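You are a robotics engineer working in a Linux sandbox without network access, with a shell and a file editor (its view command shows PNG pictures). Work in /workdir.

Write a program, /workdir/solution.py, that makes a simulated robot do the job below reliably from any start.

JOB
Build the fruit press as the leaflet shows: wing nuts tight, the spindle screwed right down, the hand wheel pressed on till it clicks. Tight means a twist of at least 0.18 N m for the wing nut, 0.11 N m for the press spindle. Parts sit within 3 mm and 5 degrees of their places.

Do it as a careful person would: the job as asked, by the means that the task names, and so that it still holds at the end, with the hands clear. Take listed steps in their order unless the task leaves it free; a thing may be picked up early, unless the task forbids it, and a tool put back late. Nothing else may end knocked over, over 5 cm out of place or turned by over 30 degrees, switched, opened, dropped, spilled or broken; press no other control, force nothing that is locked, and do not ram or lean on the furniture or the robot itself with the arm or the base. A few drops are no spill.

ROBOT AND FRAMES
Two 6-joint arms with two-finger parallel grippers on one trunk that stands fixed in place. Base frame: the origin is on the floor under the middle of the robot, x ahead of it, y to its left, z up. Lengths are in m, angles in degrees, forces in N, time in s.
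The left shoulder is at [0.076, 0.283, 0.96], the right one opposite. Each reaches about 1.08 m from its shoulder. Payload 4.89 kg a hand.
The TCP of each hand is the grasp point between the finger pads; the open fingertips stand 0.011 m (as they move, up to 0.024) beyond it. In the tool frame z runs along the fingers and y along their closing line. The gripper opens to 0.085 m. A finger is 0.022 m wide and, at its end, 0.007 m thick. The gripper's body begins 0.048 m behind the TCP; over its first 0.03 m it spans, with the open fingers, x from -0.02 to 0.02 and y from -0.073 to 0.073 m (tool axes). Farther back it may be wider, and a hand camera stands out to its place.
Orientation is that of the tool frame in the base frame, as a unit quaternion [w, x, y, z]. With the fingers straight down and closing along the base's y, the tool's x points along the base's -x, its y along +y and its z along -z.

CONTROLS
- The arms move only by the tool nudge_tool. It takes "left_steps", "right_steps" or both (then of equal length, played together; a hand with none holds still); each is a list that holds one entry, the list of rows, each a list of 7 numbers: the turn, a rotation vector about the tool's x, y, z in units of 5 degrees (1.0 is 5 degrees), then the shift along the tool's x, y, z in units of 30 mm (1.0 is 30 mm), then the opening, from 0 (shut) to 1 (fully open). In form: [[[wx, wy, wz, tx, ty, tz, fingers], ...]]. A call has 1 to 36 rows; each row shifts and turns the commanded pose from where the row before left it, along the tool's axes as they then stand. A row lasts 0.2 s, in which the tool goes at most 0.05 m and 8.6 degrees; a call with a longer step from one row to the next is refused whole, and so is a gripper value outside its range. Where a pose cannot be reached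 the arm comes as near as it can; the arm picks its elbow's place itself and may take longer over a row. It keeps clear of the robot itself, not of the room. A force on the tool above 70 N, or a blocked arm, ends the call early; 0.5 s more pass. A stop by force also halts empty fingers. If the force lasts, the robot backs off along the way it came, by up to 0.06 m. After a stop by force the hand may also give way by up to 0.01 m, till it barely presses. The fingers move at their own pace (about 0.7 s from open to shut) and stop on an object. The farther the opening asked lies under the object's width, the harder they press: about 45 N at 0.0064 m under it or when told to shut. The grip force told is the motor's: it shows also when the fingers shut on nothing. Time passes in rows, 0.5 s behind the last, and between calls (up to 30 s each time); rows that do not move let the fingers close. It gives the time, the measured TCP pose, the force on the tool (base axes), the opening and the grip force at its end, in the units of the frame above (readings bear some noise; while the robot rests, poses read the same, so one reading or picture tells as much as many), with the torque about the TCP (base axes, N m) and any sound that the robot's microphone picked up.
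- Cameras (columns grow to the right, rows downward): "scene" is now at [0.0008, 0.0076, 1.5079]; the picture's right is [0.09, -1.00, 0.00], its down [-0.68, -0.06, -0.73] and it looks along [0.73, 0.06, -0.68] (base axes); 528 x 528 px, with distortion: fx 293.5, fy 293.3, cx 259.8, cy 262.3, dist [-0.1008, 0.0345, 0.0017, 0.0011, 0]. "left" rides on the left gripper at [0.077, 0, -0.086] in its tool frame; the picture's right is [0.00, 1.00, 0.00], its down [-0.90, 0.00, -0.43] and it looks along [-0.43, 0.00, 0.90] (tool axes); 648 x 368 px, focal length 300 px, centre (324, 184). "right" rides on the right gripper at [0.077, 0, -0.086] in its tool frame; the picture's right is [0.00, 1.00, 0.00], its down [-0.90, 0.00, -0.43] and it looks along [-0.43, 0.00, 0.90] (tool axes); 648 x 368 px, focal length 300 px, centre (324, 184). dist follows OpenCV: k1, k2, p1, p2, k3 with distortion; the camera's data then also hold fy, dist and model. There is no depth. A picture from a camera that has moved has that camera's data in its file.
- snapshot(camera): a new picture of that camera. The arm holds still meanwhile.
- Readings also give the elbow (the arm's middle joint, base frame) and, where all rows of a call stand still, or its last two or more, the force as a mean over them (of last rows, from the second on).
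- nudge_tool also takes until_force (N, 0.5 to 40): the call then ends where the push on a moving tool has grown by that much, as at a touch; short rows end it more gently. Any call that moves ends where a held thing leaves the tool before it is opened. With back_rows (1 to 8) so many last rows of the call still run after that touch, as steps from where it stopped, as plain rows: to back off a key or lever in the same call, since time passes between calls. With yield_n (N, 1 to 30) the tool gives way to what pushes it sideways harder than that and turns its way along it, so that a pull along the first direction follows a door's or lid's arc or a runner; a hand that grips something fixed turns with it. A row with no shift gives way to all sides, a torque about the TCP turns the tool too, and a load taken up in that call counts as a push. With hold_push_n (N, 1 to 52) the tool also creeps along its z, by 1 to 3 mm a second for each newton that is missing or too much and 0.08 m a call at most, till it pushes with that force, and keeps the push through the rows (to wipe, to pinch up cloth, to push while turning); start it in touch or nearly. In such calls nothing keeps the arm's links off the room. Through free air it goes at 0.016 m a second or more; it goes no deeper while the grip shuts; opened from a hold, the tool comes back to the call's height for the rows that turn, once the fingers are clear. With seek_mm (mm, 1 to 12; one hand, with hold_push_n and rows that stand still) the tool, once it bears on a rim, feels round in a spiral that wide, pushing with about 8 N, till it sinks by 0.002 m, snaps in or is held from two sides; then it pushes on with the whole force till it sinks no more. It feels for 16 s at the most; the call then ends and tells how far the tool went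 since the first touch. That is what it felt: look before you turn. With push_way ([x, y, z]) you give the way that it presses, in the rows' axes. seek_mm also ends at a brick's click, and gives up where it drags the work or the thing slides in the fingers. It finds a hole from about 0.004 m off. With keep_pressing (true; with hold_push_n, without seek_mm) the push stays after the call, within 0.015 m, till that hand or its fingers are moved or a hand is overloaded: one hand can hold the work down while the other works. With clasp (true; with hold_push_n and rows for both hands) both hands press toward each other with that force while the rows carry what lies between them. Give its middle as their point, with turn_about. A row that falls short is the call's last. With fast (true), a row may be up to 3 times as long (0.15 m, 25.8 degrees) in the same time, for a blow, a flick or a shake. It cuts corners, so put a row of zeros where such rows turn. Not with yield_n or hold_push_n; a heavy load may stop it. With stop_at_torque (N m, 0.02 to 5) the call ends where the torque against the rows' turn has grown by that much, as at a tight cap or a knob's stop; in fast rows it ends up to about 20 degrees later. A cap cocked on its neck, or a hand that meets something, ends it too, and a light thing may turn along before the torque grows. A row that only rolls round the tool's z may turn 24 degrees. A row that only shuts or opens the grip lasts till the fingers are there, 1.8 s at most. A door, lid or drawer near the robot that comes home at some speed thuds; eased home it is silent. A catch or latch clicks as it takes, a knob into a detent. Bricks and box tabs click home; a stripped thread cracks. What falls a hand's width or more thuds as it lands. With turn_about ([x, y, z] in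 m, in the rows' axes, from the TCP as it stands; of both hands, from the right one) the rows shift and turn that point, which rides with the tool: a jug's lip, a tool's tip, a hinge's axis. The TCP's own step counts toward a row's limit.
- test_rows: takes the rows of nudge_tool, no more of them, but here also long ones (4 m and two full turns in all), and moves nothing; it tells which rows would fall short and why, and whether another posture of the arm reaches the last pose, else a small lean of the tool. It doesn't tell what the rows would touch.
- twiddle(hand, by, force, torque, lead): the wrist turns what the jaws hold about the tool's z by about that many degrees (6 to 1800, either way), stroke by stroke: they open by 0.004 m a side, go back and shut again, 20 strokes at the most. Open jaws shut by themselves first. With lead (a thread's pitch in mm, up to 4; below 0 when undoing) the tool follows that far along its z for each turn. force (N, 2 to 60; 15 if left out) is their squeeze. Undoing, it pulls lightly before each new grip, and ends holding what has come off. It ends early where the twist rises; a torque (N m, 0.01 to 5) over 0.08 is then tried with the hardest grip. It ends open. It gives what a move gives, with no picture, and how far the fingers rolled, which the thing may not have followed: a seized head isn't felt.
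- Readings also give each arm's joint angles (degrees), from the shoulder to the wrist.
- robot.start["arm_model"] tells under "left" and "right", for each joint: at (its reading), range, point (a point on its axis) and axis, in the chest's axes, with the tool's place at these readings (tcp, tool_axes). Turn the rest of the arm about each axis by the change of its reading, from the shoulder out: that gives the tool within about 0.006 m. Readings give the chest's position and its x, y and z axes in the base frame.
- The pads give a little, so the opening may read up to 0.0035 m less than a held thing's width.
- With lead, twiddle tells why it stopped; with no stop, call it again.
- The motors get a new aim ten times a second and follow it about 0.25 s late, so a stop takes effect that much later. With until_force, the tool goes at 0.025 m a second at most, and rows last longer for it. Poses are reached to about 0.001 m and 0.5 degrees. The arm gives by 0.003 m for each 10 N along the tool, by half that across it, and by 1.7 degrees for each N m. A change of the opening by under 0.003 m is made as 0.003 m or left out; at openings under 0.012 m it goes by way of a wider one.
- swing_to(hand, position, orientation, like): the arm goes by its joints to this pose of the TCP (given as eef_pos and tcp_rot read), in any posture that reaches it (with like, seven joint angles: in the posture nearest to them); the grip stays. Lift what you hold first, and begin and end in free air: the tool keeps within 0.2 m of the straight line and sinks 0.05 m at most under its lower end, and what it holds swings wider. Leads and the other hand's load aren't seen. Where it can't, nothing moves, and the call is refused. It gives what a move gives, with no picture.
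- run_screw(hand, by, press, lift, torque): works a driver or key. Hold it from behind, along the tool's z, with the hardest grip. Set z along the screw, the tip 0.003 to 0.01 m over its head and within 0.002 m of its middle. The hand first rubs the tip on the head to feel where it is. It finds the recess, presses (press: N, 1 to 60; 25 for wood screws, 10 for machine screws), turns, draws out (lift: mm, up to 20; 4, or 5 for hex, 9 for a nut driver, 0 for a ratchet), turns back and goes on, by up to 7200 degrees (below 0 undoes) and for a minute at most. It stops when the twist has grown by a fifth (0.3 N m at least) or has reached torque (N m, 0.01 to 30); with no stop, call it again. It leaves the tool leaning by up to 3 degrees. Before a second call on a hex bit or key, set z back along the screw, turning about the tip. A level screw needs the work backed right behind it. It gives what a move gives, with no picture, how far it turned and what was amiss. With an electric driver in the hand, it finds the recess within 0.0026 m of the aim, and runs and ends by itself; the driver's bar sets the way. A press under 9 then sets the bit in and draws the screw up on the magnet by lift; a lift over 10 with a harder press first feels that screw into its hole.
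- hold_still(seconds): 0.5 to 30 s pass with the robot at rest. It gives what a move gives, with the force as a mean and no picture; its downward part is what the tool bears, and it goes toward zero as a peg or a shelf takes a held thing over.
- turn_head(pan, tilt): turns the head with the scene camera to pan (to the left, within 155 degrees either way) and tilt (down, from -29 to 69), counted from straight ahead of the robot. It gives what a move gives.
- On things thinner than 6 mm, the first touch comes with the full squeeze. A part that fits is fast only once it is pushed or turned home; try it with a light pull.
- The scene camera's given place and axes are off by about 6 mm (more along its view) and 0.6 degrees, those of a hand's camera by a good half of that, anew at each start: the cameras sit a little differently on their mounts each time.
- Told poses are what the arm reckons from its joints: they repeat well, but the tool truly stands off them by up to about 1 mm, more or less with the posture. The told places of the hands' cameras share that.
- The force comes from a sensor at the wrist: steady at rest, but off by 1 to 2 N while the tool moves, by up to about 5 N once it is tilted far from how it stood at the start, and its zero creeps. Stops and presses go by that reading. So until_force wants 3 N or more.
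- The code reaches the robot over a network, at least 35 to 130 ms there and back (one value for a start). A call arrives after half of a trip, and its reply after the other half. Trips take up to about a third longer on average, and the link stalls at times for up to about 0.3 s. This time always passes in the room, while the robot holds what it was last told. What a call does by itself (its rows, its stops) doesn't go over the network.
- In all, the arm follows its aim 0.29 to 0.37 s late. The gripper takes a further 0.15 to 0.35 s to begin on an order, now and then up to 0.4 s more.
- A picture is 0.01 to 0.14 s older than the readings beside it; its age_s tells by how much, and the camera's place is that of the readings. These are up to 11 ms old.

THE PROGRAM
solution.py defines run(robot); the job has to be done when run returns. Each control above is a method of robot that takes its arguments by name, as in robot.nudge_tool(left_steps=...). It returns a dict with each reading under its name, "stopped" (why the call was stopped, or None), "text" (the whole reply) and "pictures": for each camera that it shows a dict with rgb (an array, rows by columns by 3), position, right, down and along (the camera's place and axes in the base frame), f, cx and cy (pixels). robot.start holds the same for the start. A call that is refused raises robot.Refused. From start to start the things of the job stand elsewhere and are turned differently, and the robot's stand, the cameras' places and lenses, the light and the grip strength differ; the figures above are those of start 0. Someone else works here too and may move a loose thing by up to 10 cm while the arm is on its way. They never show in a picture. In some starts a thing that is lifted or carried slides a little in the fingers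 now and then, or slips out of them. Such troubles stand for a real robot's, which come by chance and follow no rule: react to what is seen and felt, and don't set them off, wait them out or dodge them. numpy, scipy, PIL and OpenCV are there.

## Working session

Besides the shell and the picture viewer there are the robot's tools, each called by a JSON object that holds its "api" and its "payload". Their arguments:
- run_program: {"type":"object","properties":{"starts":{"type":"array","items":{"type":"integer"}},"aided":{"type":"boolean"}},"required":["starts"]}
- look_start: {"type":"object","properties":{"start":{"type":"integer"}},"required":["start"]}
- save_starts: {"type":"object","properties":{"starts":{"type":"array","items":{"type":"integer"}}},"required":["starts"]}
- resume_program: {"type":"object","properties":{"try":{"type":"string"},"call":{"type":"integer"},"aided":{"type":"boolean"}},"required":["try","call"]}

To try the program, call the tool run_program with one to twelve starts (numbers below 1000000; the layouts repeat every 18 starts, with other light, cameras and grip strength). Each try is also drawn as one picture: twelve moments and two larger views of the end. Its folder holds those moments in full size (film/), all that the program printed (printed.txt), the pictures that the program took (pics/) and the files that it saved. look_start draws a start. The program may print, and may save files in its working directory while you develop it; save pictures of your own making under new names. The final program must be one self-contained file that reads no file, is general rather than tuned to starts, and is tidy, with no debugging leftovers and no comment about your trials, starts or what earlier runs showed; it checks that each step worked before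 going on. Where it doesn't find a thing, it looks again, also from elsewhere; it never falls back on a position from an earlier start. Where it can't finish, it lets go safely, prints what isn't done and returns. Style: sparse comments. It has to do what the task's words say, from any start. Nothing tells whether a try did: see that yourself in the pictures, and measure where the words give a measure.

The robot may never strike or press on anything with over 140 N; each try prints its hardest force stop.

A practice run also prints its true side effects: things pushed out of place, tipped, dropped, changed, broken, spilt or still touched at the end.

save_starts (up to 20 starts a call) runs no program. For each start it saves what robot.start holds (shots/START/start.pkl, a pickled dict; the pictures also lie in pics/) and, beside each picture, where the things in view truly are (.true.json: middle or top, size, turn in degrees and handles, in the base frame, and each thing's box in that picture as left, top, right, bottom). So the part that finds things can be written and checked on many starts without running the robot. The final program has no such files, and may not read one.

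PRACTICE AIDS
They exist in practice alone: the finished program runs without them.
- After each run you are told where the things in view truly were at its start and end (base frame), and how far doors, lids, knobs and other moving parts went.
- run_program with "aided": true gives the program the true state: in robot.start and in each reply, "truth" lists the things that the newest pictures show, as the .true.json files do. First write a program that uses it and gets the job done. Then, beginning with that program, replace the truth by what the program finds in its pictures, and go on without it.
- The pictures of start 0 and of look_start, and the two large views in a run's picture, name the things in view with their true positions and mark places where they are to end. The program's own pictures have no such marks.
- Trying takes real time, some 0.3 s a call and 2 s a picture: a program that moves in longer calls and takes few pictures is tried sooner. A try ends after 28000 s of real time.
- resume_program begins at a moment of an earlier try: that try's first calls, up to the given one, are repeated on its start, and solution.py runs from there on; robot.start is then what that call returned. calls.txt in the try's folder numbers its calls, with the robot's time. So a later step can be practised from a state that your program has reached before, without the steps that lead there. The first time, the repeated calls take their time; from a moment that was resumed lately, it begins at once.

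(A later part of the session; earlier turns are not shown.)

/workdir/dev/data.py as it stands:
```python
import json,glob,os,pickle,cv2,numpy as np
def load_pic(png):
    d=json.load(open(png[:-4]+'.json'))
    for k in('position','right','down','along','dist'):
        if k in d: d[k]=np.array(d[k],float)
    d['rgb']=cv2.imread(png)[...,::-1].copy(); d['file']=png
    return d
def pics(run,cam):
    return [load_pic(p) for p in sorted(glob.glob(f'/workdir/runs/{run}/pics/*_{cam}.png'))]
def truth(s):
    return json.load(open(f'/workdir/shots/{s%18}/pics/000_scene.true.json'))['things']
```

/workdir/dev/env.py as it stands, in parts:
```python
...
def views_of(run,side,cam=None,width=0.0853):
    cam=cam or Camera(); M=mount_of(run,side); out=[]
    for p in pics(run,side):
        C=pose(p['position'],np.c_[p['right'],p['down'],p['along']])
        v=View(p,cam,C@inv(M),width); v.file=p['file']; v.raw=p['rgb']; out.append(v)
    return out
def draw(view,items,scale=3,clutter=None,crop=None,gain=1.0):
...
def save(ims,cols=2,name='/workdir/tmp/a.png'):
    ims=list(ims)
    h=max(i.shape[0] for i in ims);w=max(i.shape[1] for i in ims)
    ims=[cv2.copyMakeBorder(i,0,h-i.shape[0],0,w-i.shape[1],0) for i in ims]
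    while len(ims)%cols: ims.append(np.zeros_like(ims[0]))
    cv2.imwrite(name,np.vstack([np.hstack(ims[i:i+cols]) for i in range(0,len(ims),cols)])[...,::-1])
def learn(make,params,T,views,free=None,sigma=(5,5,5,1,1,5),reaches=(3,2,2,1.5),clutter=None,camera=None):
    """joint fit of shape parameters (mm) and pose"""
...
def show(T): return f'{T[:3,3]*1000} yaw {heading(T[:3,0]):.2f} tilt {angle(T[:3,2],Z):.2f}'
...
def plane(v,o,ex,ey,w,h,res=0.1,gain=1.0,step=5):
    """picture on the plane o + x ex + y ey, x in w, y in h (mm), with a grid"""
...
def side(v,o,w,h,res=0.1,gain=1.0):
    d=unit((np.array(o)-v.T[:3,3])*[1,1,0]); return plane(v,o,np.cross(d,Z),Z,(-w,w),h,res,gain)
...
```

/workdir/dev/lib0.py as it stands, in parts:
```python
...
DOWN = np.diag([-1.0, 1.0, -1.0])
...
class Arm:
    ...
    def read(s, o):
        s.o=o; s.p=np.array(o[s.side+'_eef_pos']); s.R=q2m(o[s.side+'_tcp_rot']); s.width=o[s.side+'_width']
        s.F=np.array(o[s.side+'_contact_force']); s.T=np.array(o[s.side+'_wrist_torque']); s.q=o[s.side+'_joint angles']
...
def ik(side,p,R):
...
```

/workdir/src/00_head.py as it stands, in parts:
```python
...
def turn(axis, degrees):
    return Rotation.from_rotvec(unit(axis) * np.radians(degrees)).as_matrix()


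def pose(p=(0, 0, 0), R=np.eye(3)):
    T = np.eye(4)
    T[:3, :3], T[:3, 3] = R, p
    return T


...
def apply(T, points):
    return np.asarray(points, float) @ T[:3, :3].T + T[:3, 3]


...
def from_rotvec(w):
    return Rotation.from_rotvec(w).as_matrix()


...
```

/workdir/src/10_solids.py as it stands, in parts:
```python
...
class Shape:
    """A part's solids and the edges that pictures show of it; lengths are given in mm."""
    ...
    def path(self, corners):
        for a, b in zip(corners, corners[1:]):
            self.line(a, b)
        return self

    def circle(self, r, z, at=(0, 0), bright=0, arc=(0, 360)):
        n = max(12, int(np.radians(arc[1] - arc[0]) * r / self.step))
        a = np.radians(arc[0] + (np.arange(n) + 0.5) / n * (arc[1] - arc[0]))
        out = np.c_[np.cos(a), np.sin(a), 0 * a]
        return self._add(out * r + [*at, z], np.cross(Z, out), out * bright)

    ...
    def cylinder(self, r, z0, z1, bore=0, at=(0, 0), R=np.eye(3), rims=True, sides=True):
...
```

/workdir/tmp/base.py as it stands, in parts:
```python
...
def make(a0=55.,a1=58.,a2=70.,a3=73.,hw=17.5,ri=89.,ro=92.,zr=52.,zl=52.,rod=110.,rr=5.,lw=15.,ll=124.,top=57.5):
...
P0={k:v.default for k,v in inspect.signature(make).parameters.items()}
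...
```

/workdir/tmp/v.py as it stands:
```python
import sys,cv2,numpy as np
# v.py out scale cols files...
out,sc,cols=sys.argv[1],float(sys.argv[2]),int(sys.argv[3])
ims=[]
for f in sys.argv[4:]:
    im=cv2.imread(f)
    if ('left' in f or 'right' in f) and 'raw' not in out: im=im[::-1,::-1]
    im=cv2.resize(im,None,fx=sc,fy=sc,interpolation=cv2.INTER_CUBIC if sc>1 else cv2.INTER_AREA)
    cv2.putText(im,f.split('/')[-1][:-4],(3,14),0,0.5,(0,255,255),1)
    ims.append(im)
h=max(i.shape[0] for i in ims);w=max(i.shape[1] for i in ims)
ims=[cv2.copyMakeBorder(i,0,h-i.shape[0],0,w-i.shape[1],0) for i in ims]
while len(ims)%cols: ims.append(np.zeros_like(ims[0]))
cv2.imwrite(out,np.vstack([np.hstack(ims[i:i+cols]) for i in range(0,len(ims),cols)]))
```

View /workdir/tmp/a.png

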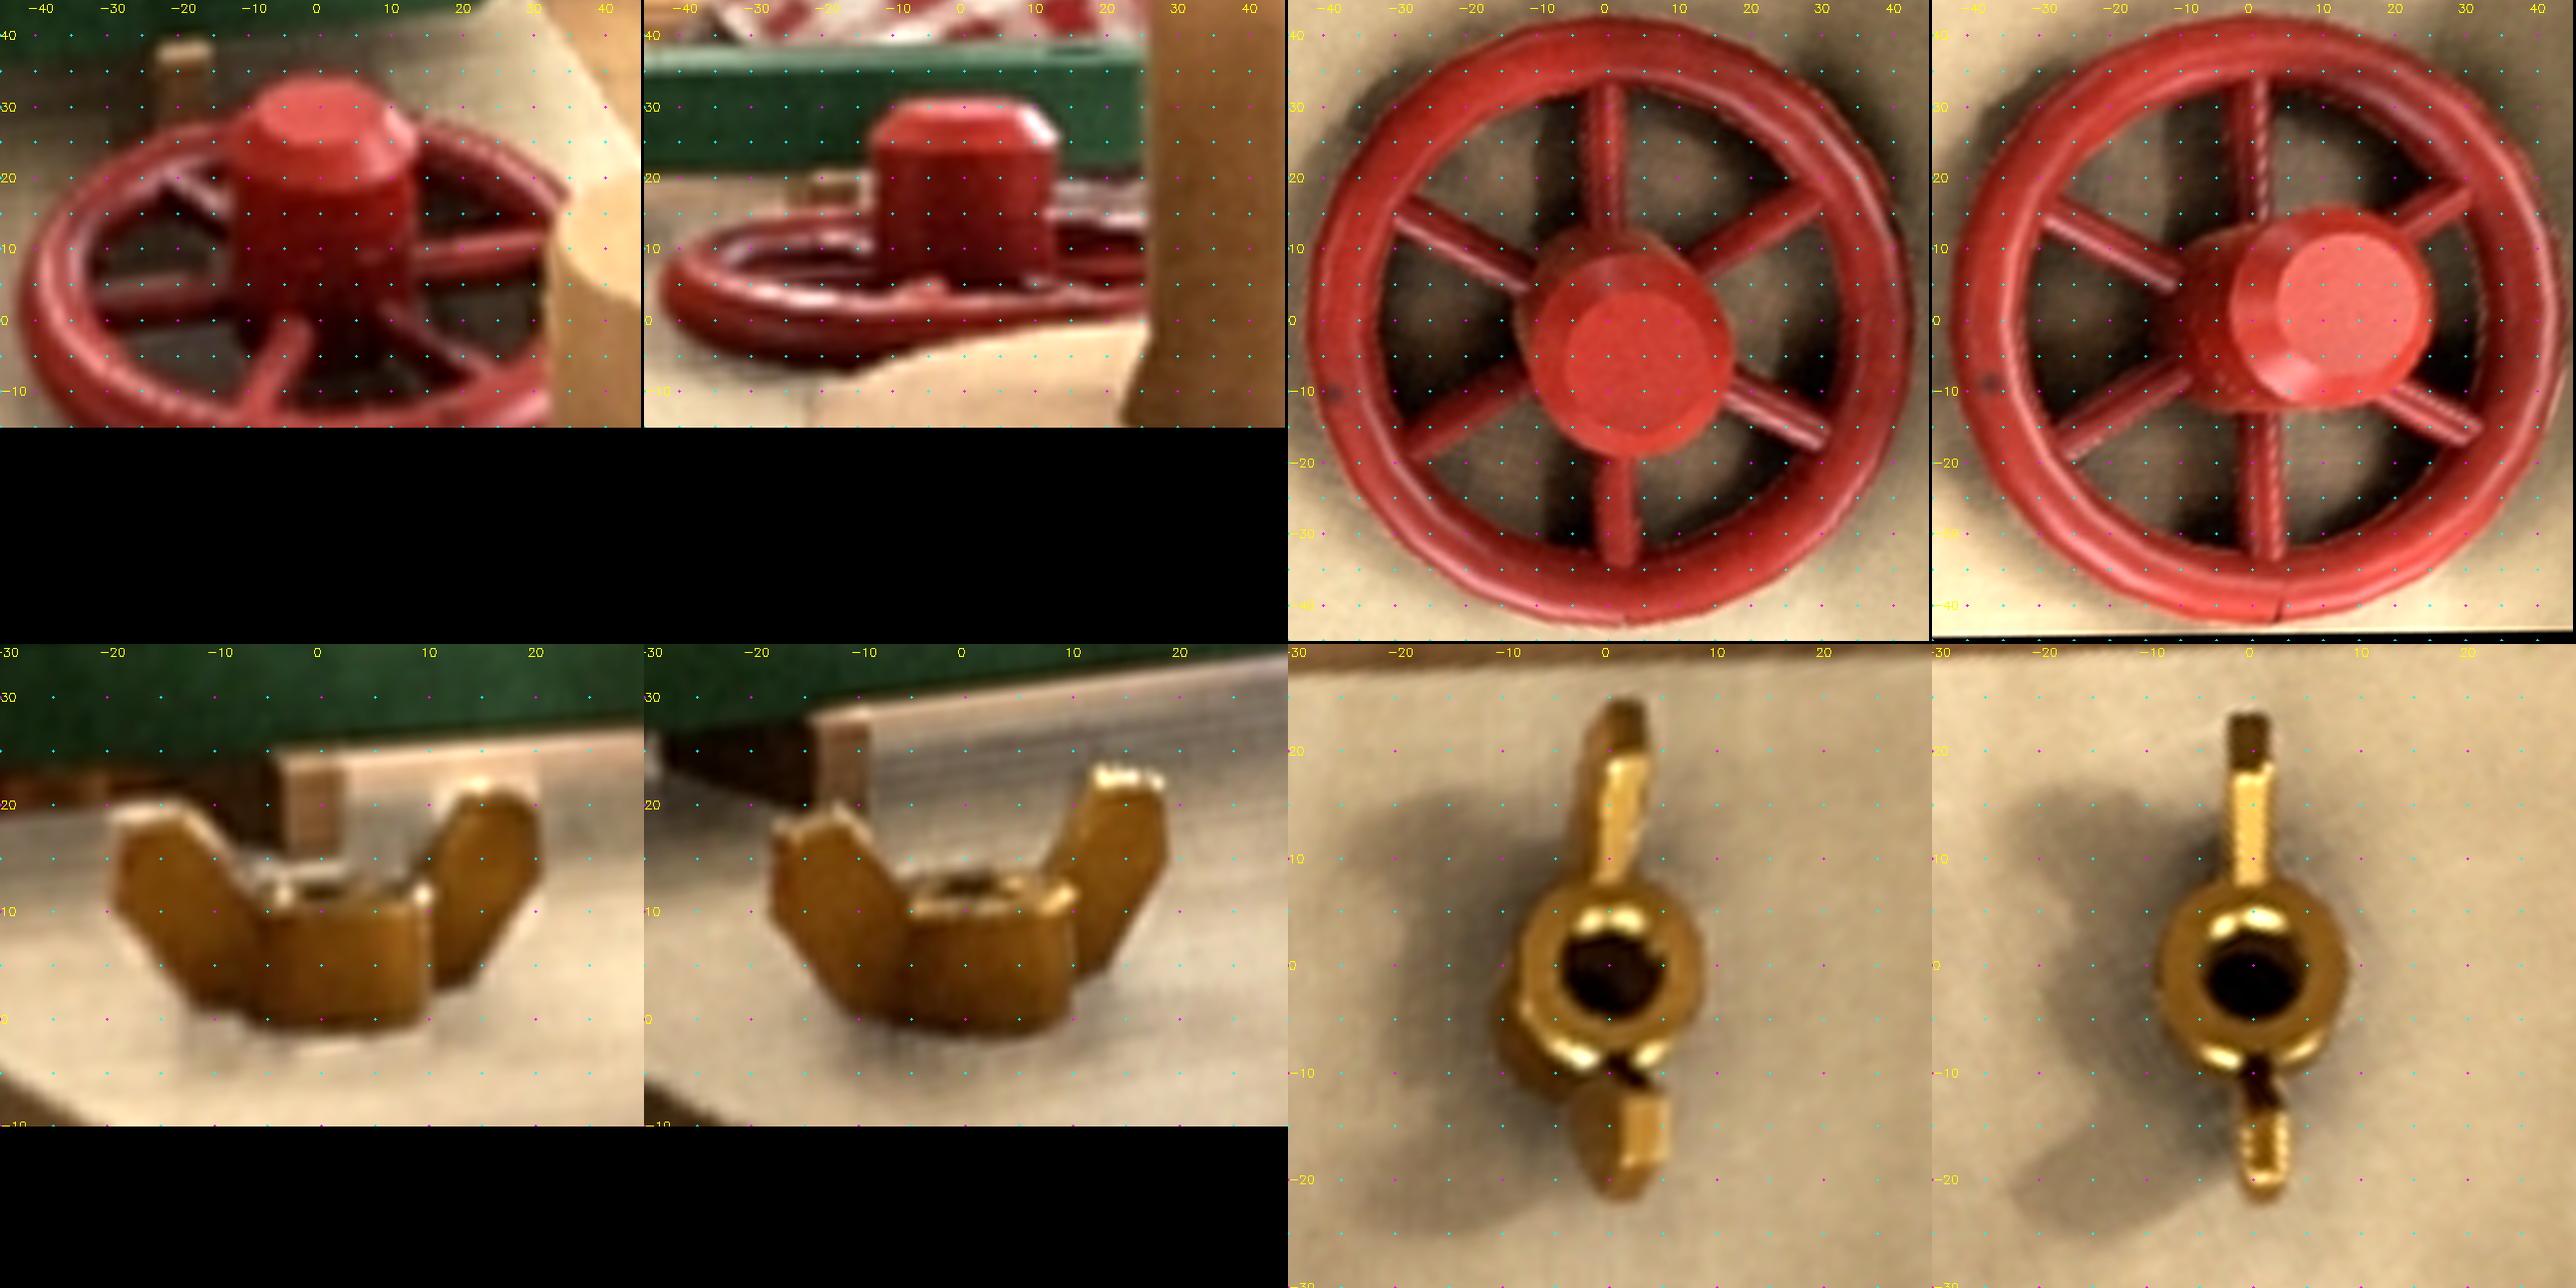

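```bash
cd /workdir && cat > tmp/m4.py <<'EOF'
exec(open('tmp/base.py').read().split("if __name__")[0])
def P(f): return {k:v.default for k,v in inspect.signature(f).parameters.items()}
P0.update(a0=52.4,a1=56.1,a2=67.9,a3=71.7,hw=17.4,ri=88.5,ro=92.8,zr=51.3,zl=48.8,rod=108,rr=4.9,lw=15.6,ll=123.6)
def hoop(ro=76.,ri=59.,h=20.,rb=60.):
    s=Shape(3); s.cylinder(ro,0,h,bore=ri,rims=False); s.circle(ro,h); s.circle(ri,h); s.circle(ro,0); s.circle(rb,0); return s
def tube(ro=10.,ri=5.5,h=105.):
    s=Shape(2); s.cylinder(ro,0,h,bore=ri); return s
V=views_of('004_start0','left'); cam=V[0].camera
F=fit(make(**P0),pose([0.8495,0.062,0.74],turn(Z,-1)),V[1:],(5,5,5,.01,.01,3),camera=cam,reaches=(8,5,3,2,2)); print(show(F.T),F.score,cam.fix[:3,3]); B=F.T
V2=views_of('002_start0','left',cam)+views_of('003_start0','left',cam)
items=[]
for f,T in[(hoop,pose([.935,.398,.75])),(tube,pose([.884,.269,.75]))]:
    F=fit(f(),T,V+V2,(3,3,1,.01,.01,2)); print(show(F.T),F.score)
    p,F=learn(f,P(f),F.T,V+V2,None,sigma=(3,3,.5,.01,.01,2),reaches=(5,3,2,2,1.5)); print(p,show(F.T),F.score); items.append((f(**p),F.T))
VR=views_of('003_start0','right'); x=np.load('tmp/cal_003_start0_right.npy'); VR[0].camera.fix=pose(x[:3],from_rotvec(x[3:]))
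ims=[side(v,apply(B,[0,k*.108,0]),20,(140,195),0.08,1.2) for v,k in[(VR[14],-1),(VR[15],-1),(V2[1],1),(V2[5],1)]]
ims+=[side(v,items[0][1][:3,3],85,(-20,50),0.17,1.6)[:,k*500:k*500+500] for v,k in[(VR[15],1),(V2[1],0)]]
ims+=[side(v,items[1][1][:3,3],20,(75,125),0.08,1.0) for v in (V2[1],V2[2])]
save(ims,4)
save([draw(v,items,2,gain=1.3) for v in (V[8],V[10],V[15],V2[5])],2,'tmp/b.png')
EOF
python3 tmp/m4.py
```

```text
[847.7899  62.0442 741.2452] yaw -0.59 tilt 0.01 0.8622672653076514 [ 0.0027 -0.0025 -0.0018]
[933.6824 398.4286 749.2987] yaw -0.00 tilt 0.00 0.613199751058866
{'ro': 75.64, 'ri': 59.7, 'h': 19.54, 'rb': 60.08} [933.5119 398.479  750.1302] yaw 0.02 tilt 0.02 0.6573782879062059
[883.4905 268.9894 749.5178] yaw 0.00 tilt 0.00 0.6018199532186458
{'ro': 9.92, 'ri': 5.26, 'h': 104.18} [883.4996 268.9657 750.2711] yaw 0.01 tilt 0.01 0.6083570824668943
```

View /workdir/tmp/a.png

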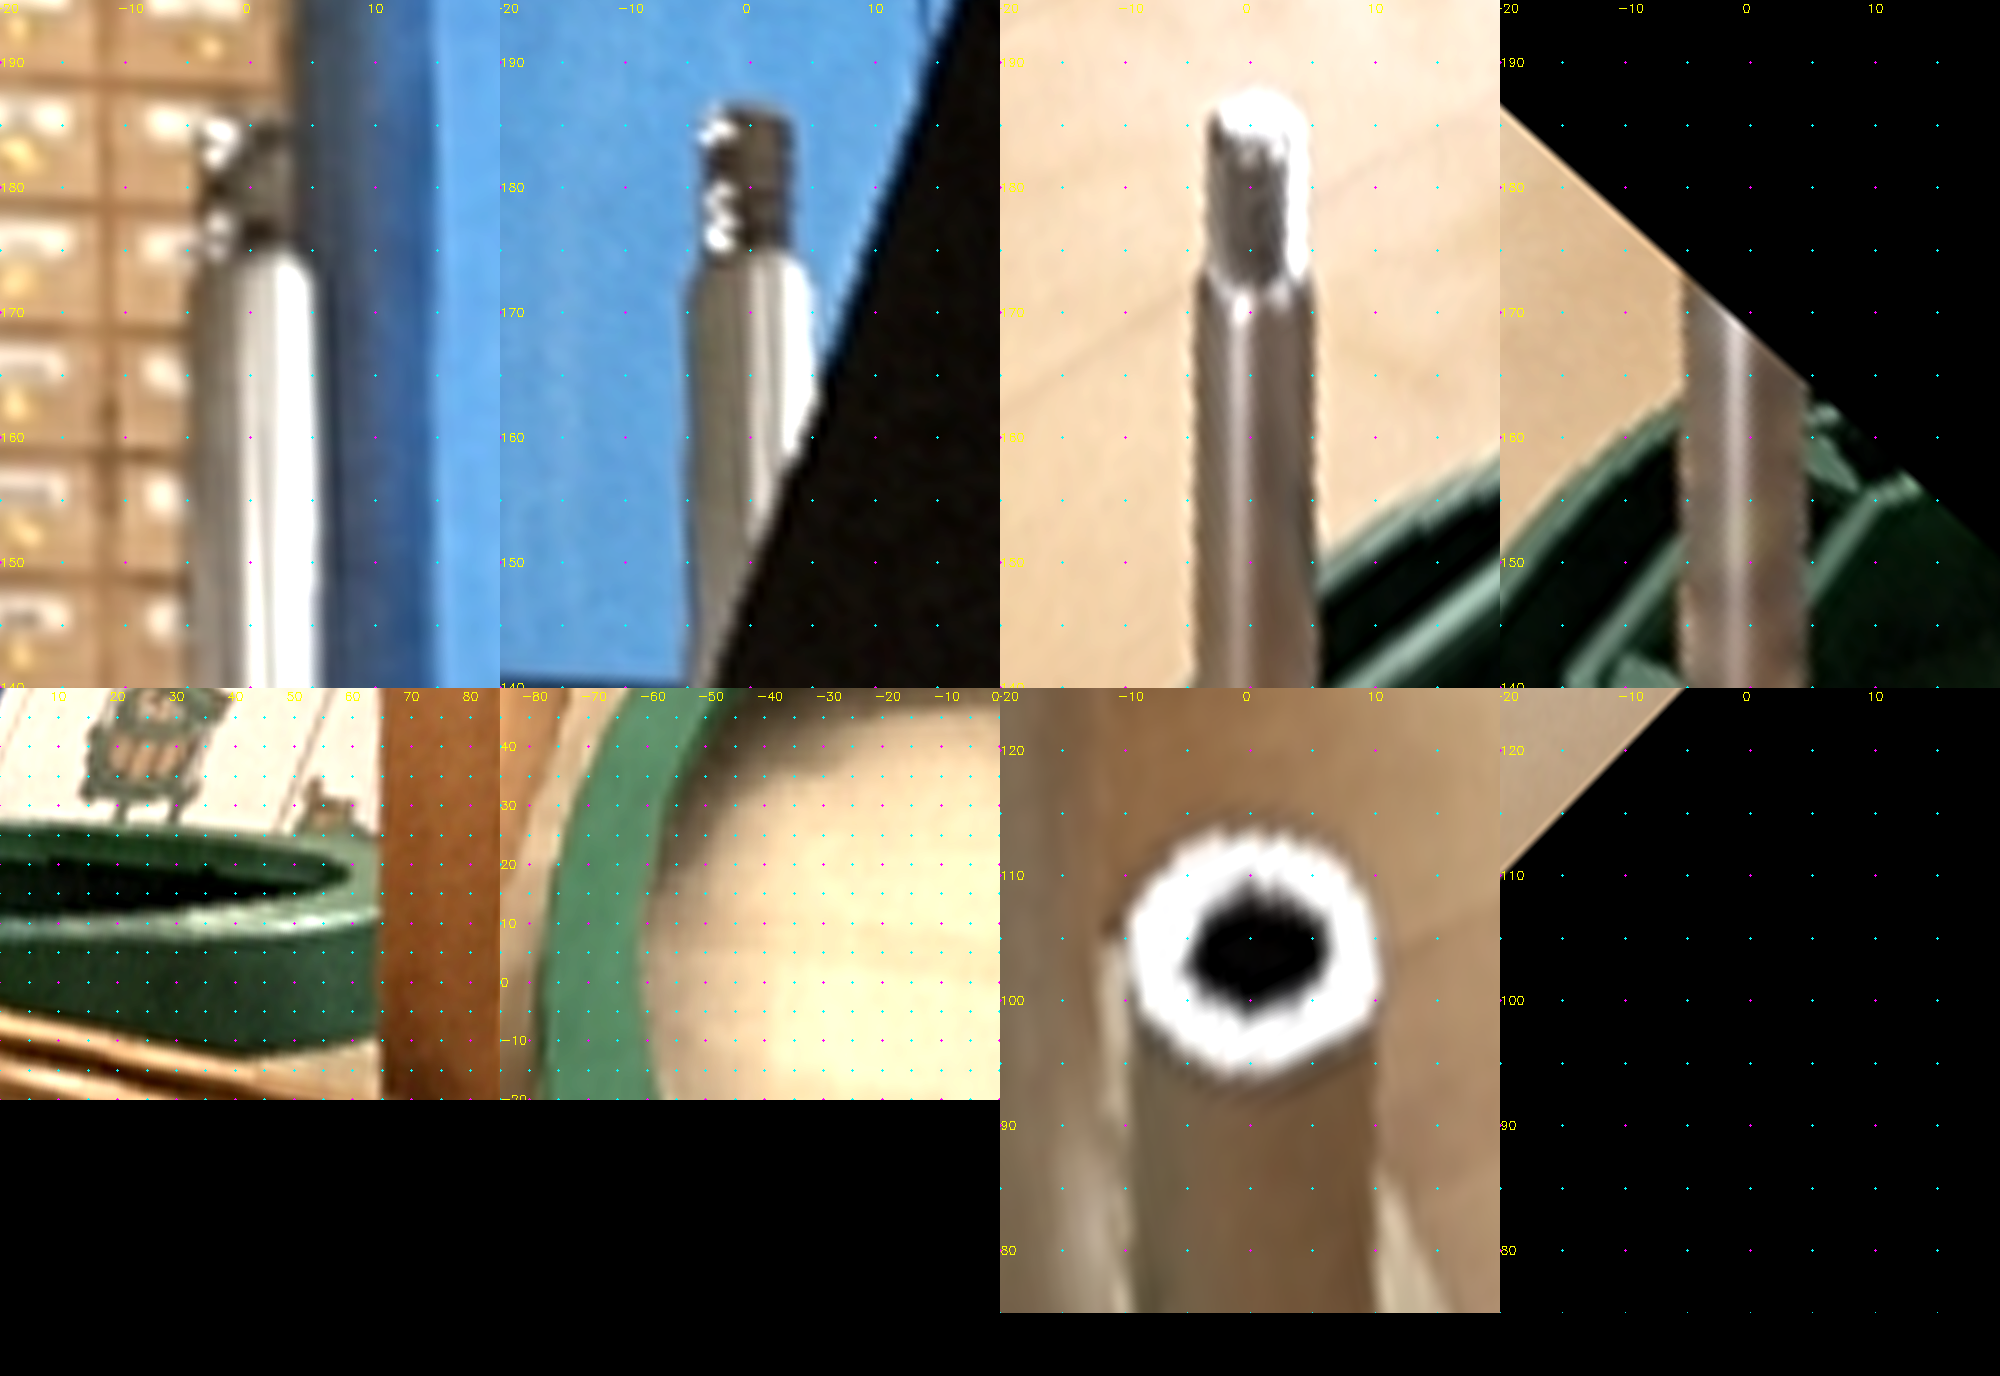

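View /workdir/tmp/b.png

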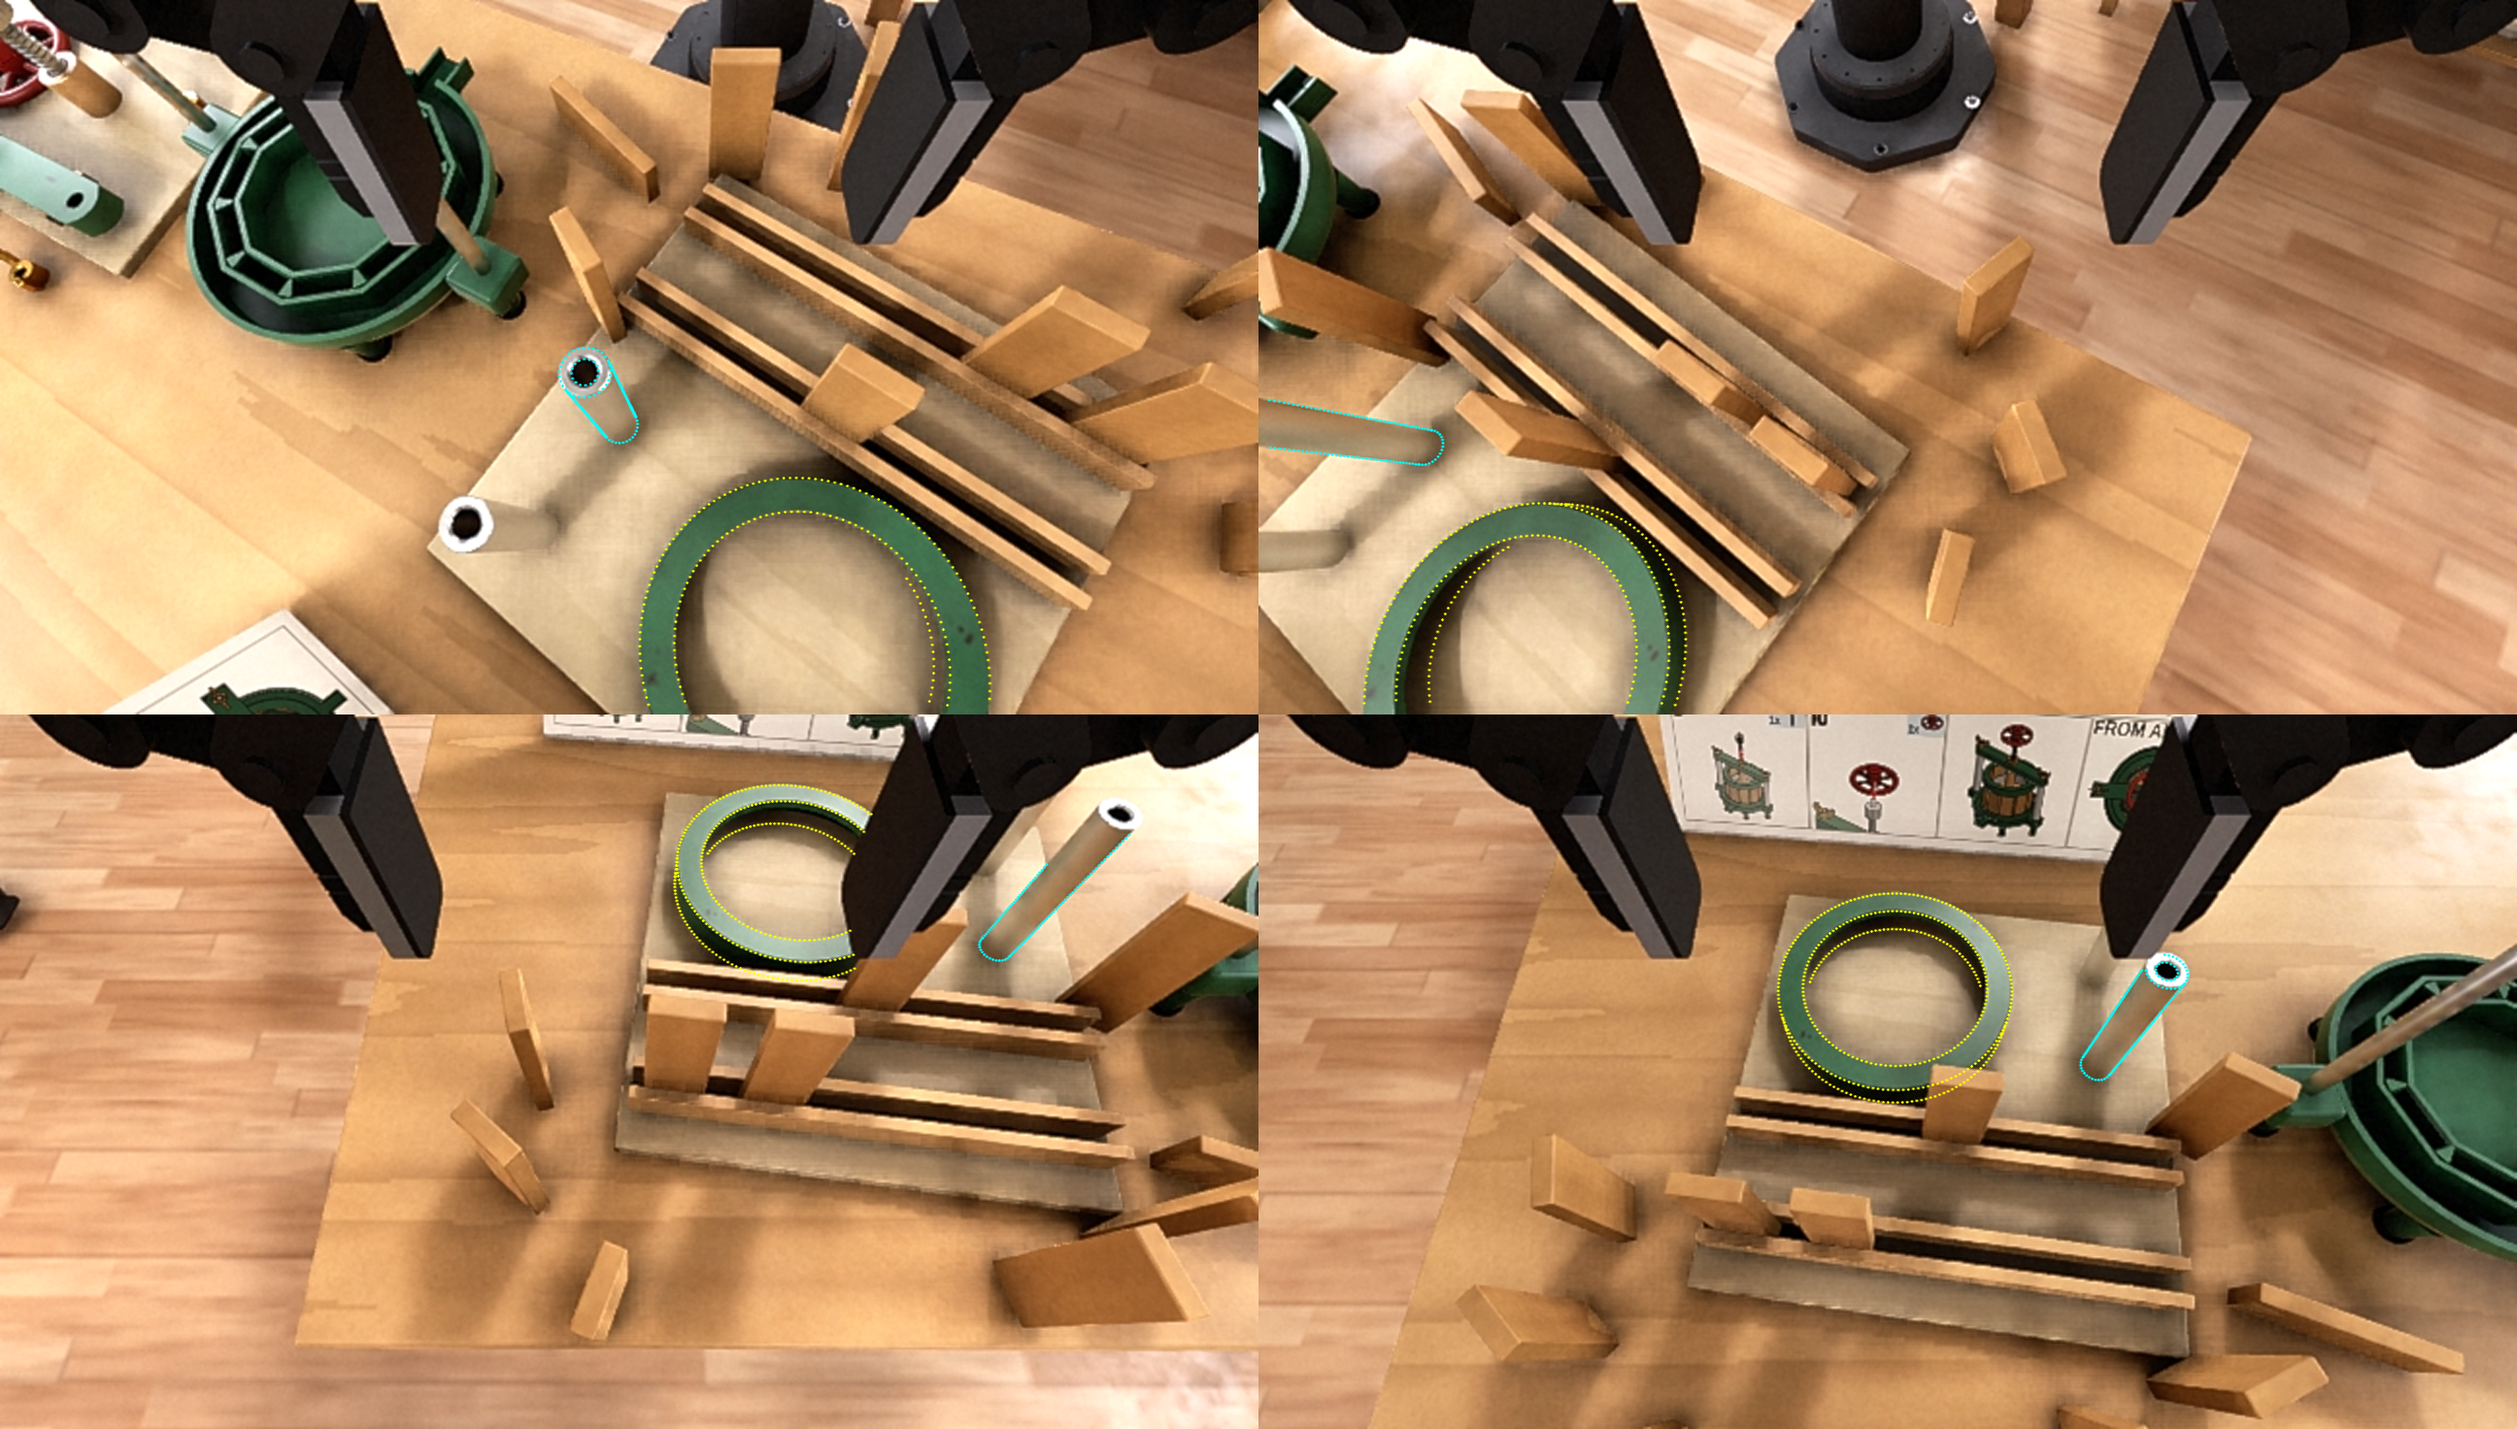

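```bash
cd /workdir && cat > tmp/reach.py <<'EOF'
import sys; sys.path.insert(0,'dev')
from lib0 import *; from data import truth
for s in range(18):
    b=[t for t in truth(s) if t['name']=='press base'][0]; yaw=b['yaw']+90; c=np.array(b['centre'][:2])+0.0125*np.array([np.cos(np.radians(yaw)),np.sin(np.radians(yaw))])
    m=lambda side,r,a,z:int(1000*ik(side,np.r_[c+r*np.array([np.cos(np.radians(yaw+a)),np.sin(np.radians(yaw+a))]),z],DOWN)[1])
    print(s,c.round(3),int(yaw),'pockets L',[m('left',.062,a,.905) for a in(-108,-72,-36,0,36)],'R',[m('right',.062,a,.905) for a in(-108,-72,-36,0)],'spindle',m('left',0,0,1.012),m('right',0,0,1.012),'rrod',m('left',.108,-90,.95),m('right',.108,-90,.95))
EOF
python3 tmp/reach.py; python3 tmp/v.py tmp/a.png 1 3 runs/003_start0/pics/0{76,79,81,85,88}_right.png runs/003_start0/pics/090_scene.png
```

```text
0 [0.848 0.062] -1 pockets L [30, -2, -21, -17, 6] R [27, -5, -42, -70] spindle 6 -48 rrod -20 21
1 [0.772 0.22 ] 0 pockets L [161, 126, 104, 103, 122] R [0, -28, -66, -98] spindle 123 -80 rrod 113 4
2 [0.837 0.16 ] 2 pockets L [79, 44, 25, 26, 48] R [-16, -48, -85, -114] spindle 49 -92 rrod 29 -18
3 [0.789 0.106] -3 pockets L [104, 70, 50, 51, 73] R [55, 25, -12, -42] spindle 73 -25 rrod 54 55
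4 [0.762 0.202] -3 pockets L [167, 132, 109, 107, 126] R [20, -7, -44, -77] spindle 128 -62 rrod 119 26
5 [0.824 0.076] 0 pockets L [56, 23, 6, 9, 33] R [40, 7, -29, -57] spindle 32 -36 rrod 5 35
6 [0.84  0.112] 1 pockets L [58, 24, 5, 8, 31] R [8, -24, -62, -90] spindle 31 -68 rrod 7 3
7 [0.816 0.122] 0 pockets L [85, 51, 32, 34, 57] R [24, -7, -45, -74] spindle 56 -54 rrod 34 21
8 [0.822 0.17 ] 0 pockets L [98, 63, 42, 42, 63] R [-8, -39, -76, -107] spindle 65 -86 rrod 49 -8
9 [0.841 0.114] -2 pockets L [60, 26, 6, 7, 28] R [8, -23, -60, -90] spindle 31 -69 rrod 11 6
10 [0.836 0.181] -2 pockets L [91, 56, 33, 32, 51] R [-24, -54, -92, -123] spindle 56 -103 rrod 44 -22
11 [0.772 0.12 ] 0 pockets L [122, 88, 70, 73, 96] R [60, 29, -8, -38] spindle 93 -20 rrod 70 58
12 [0.783 0.129] 3 pockets L [113, 80, 63, 67, 91] R [44, 12, -25, -53] spindle 86 -33 rrod 60 40
13 [0.833 0.087] 5 pockets L [49, 17, 1, 8, 33] R [23, -10, -47, -73] spindle 28 -49 rrod -4 14
14 [0.822 0.17 ] 0 pockets L [98, 63, 42, 42, 63] R [-8, -39, -76, -107] spindle 65 -86 rrod 49 -8
15 [0.82  0.117] 13 pockets L [65, 36, 24, 34, 63] R [13, -22, -58, -81] spindle 50 -54 rrod 8 -1
16 [0.786 0.177] 0 pockets L [133, 98, 78, 78, 99] R [16, -14, -51, -82] spindle 99 -64 rrod 83 17
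17 [0.771 0.062] -3 pockets L [98, 65, 47, 50, 74] R [94, 62, 25, -4] spindle 71 12 rrod 46 91
```

View /workdir/tmp/a.png

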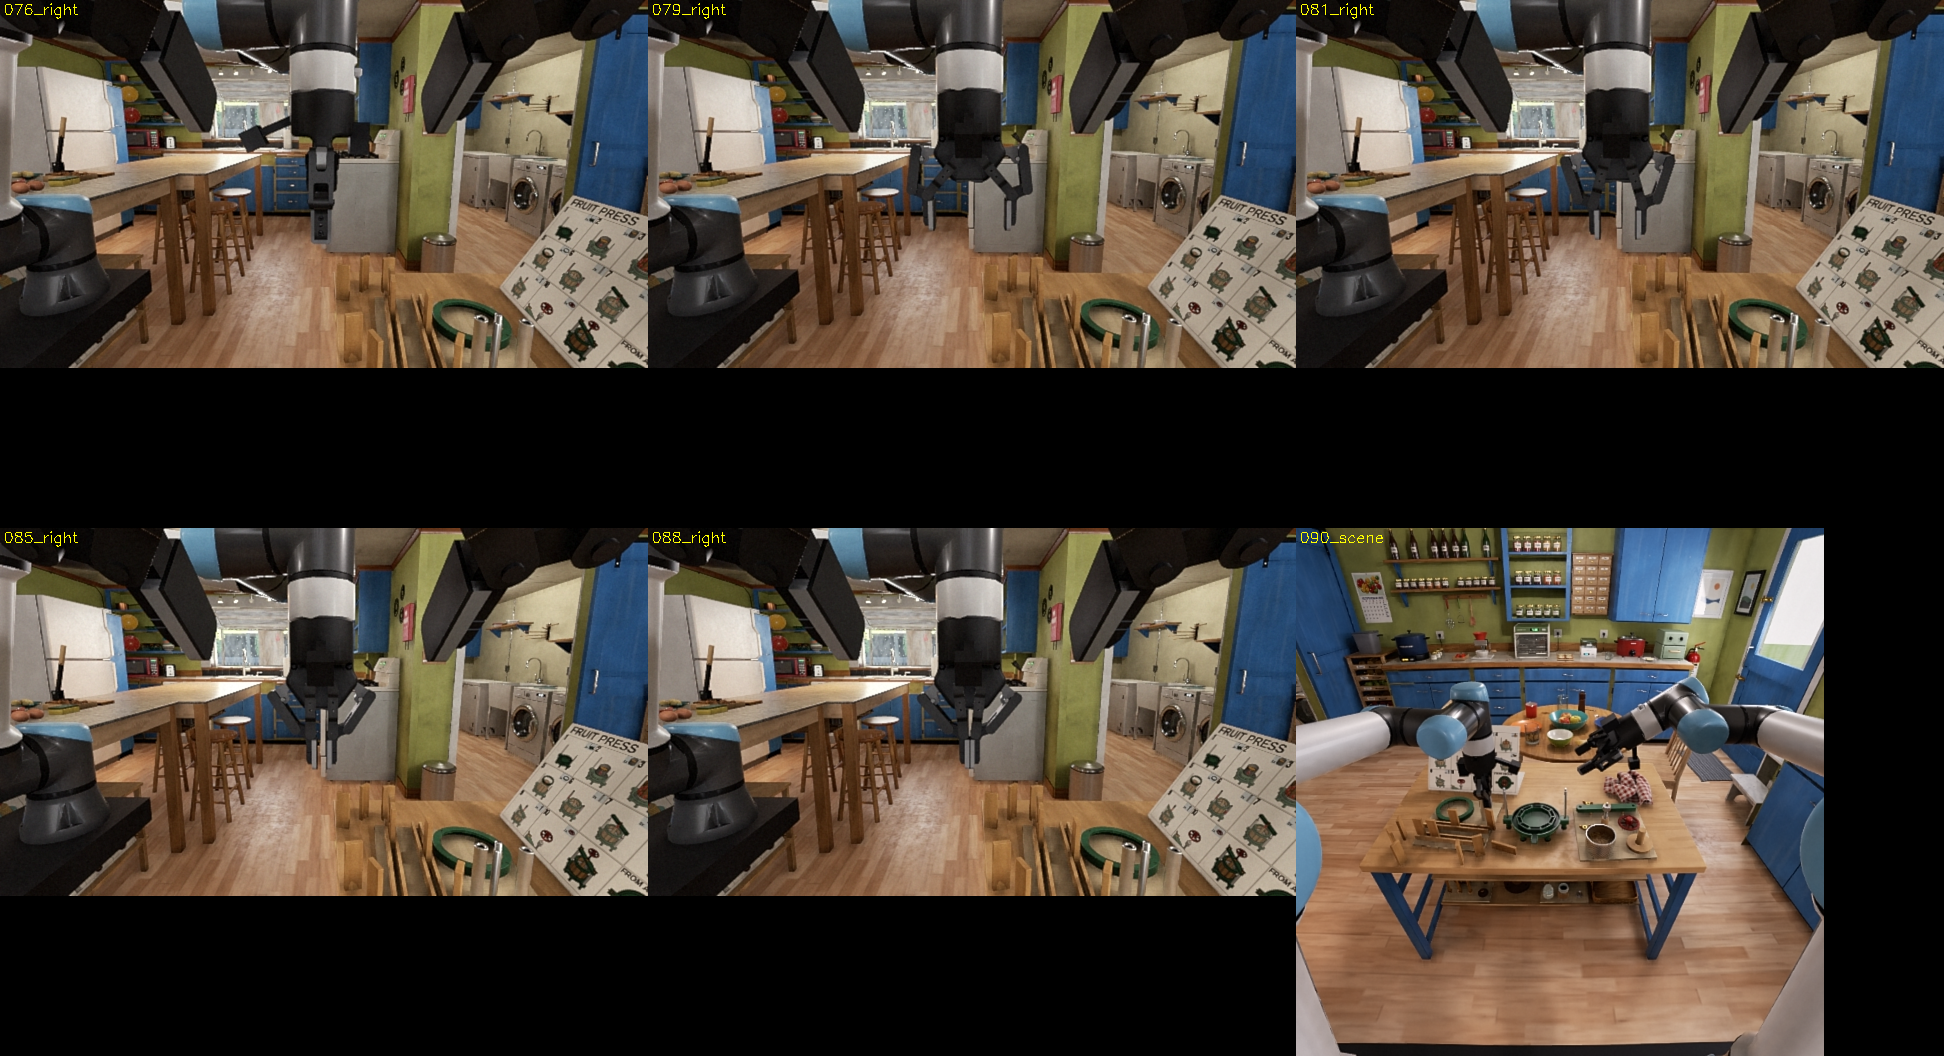

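```bash
cd /workdir && cat > tmp/m5.py <<'EOF'
exec(open('dev/env.py').read())
V=views_of('003_start0','right'); x=np.load('tmp/cal_003_start0_right.npy'); V[0].camera.fix=pose(x[:3],from_rotvec(x[3:]))
L=views_of('003_start0','left'); T=L[-1].tool; print(T); p=T[:3,3]
ims=[plane(V[16],p,-X,Z,(-60,110),(-35,300),0.3,2.2,10)]+[plane(V[i],p,X,Z,(-85,85),(-35,300),0.3,2.2,10) for i in (17,18,19)]
save(ims,4)
EOF
python3 tmp/m5.py
```

```text
[[ 0.0011 -1.      0.0055  0.6196]
 [-1.     -0.0011 -0.006   0.1714]
 [ 0.0059 -0.0056 -1.      1.0498]
 [ 0.      0.      0.      1.    ]]
```

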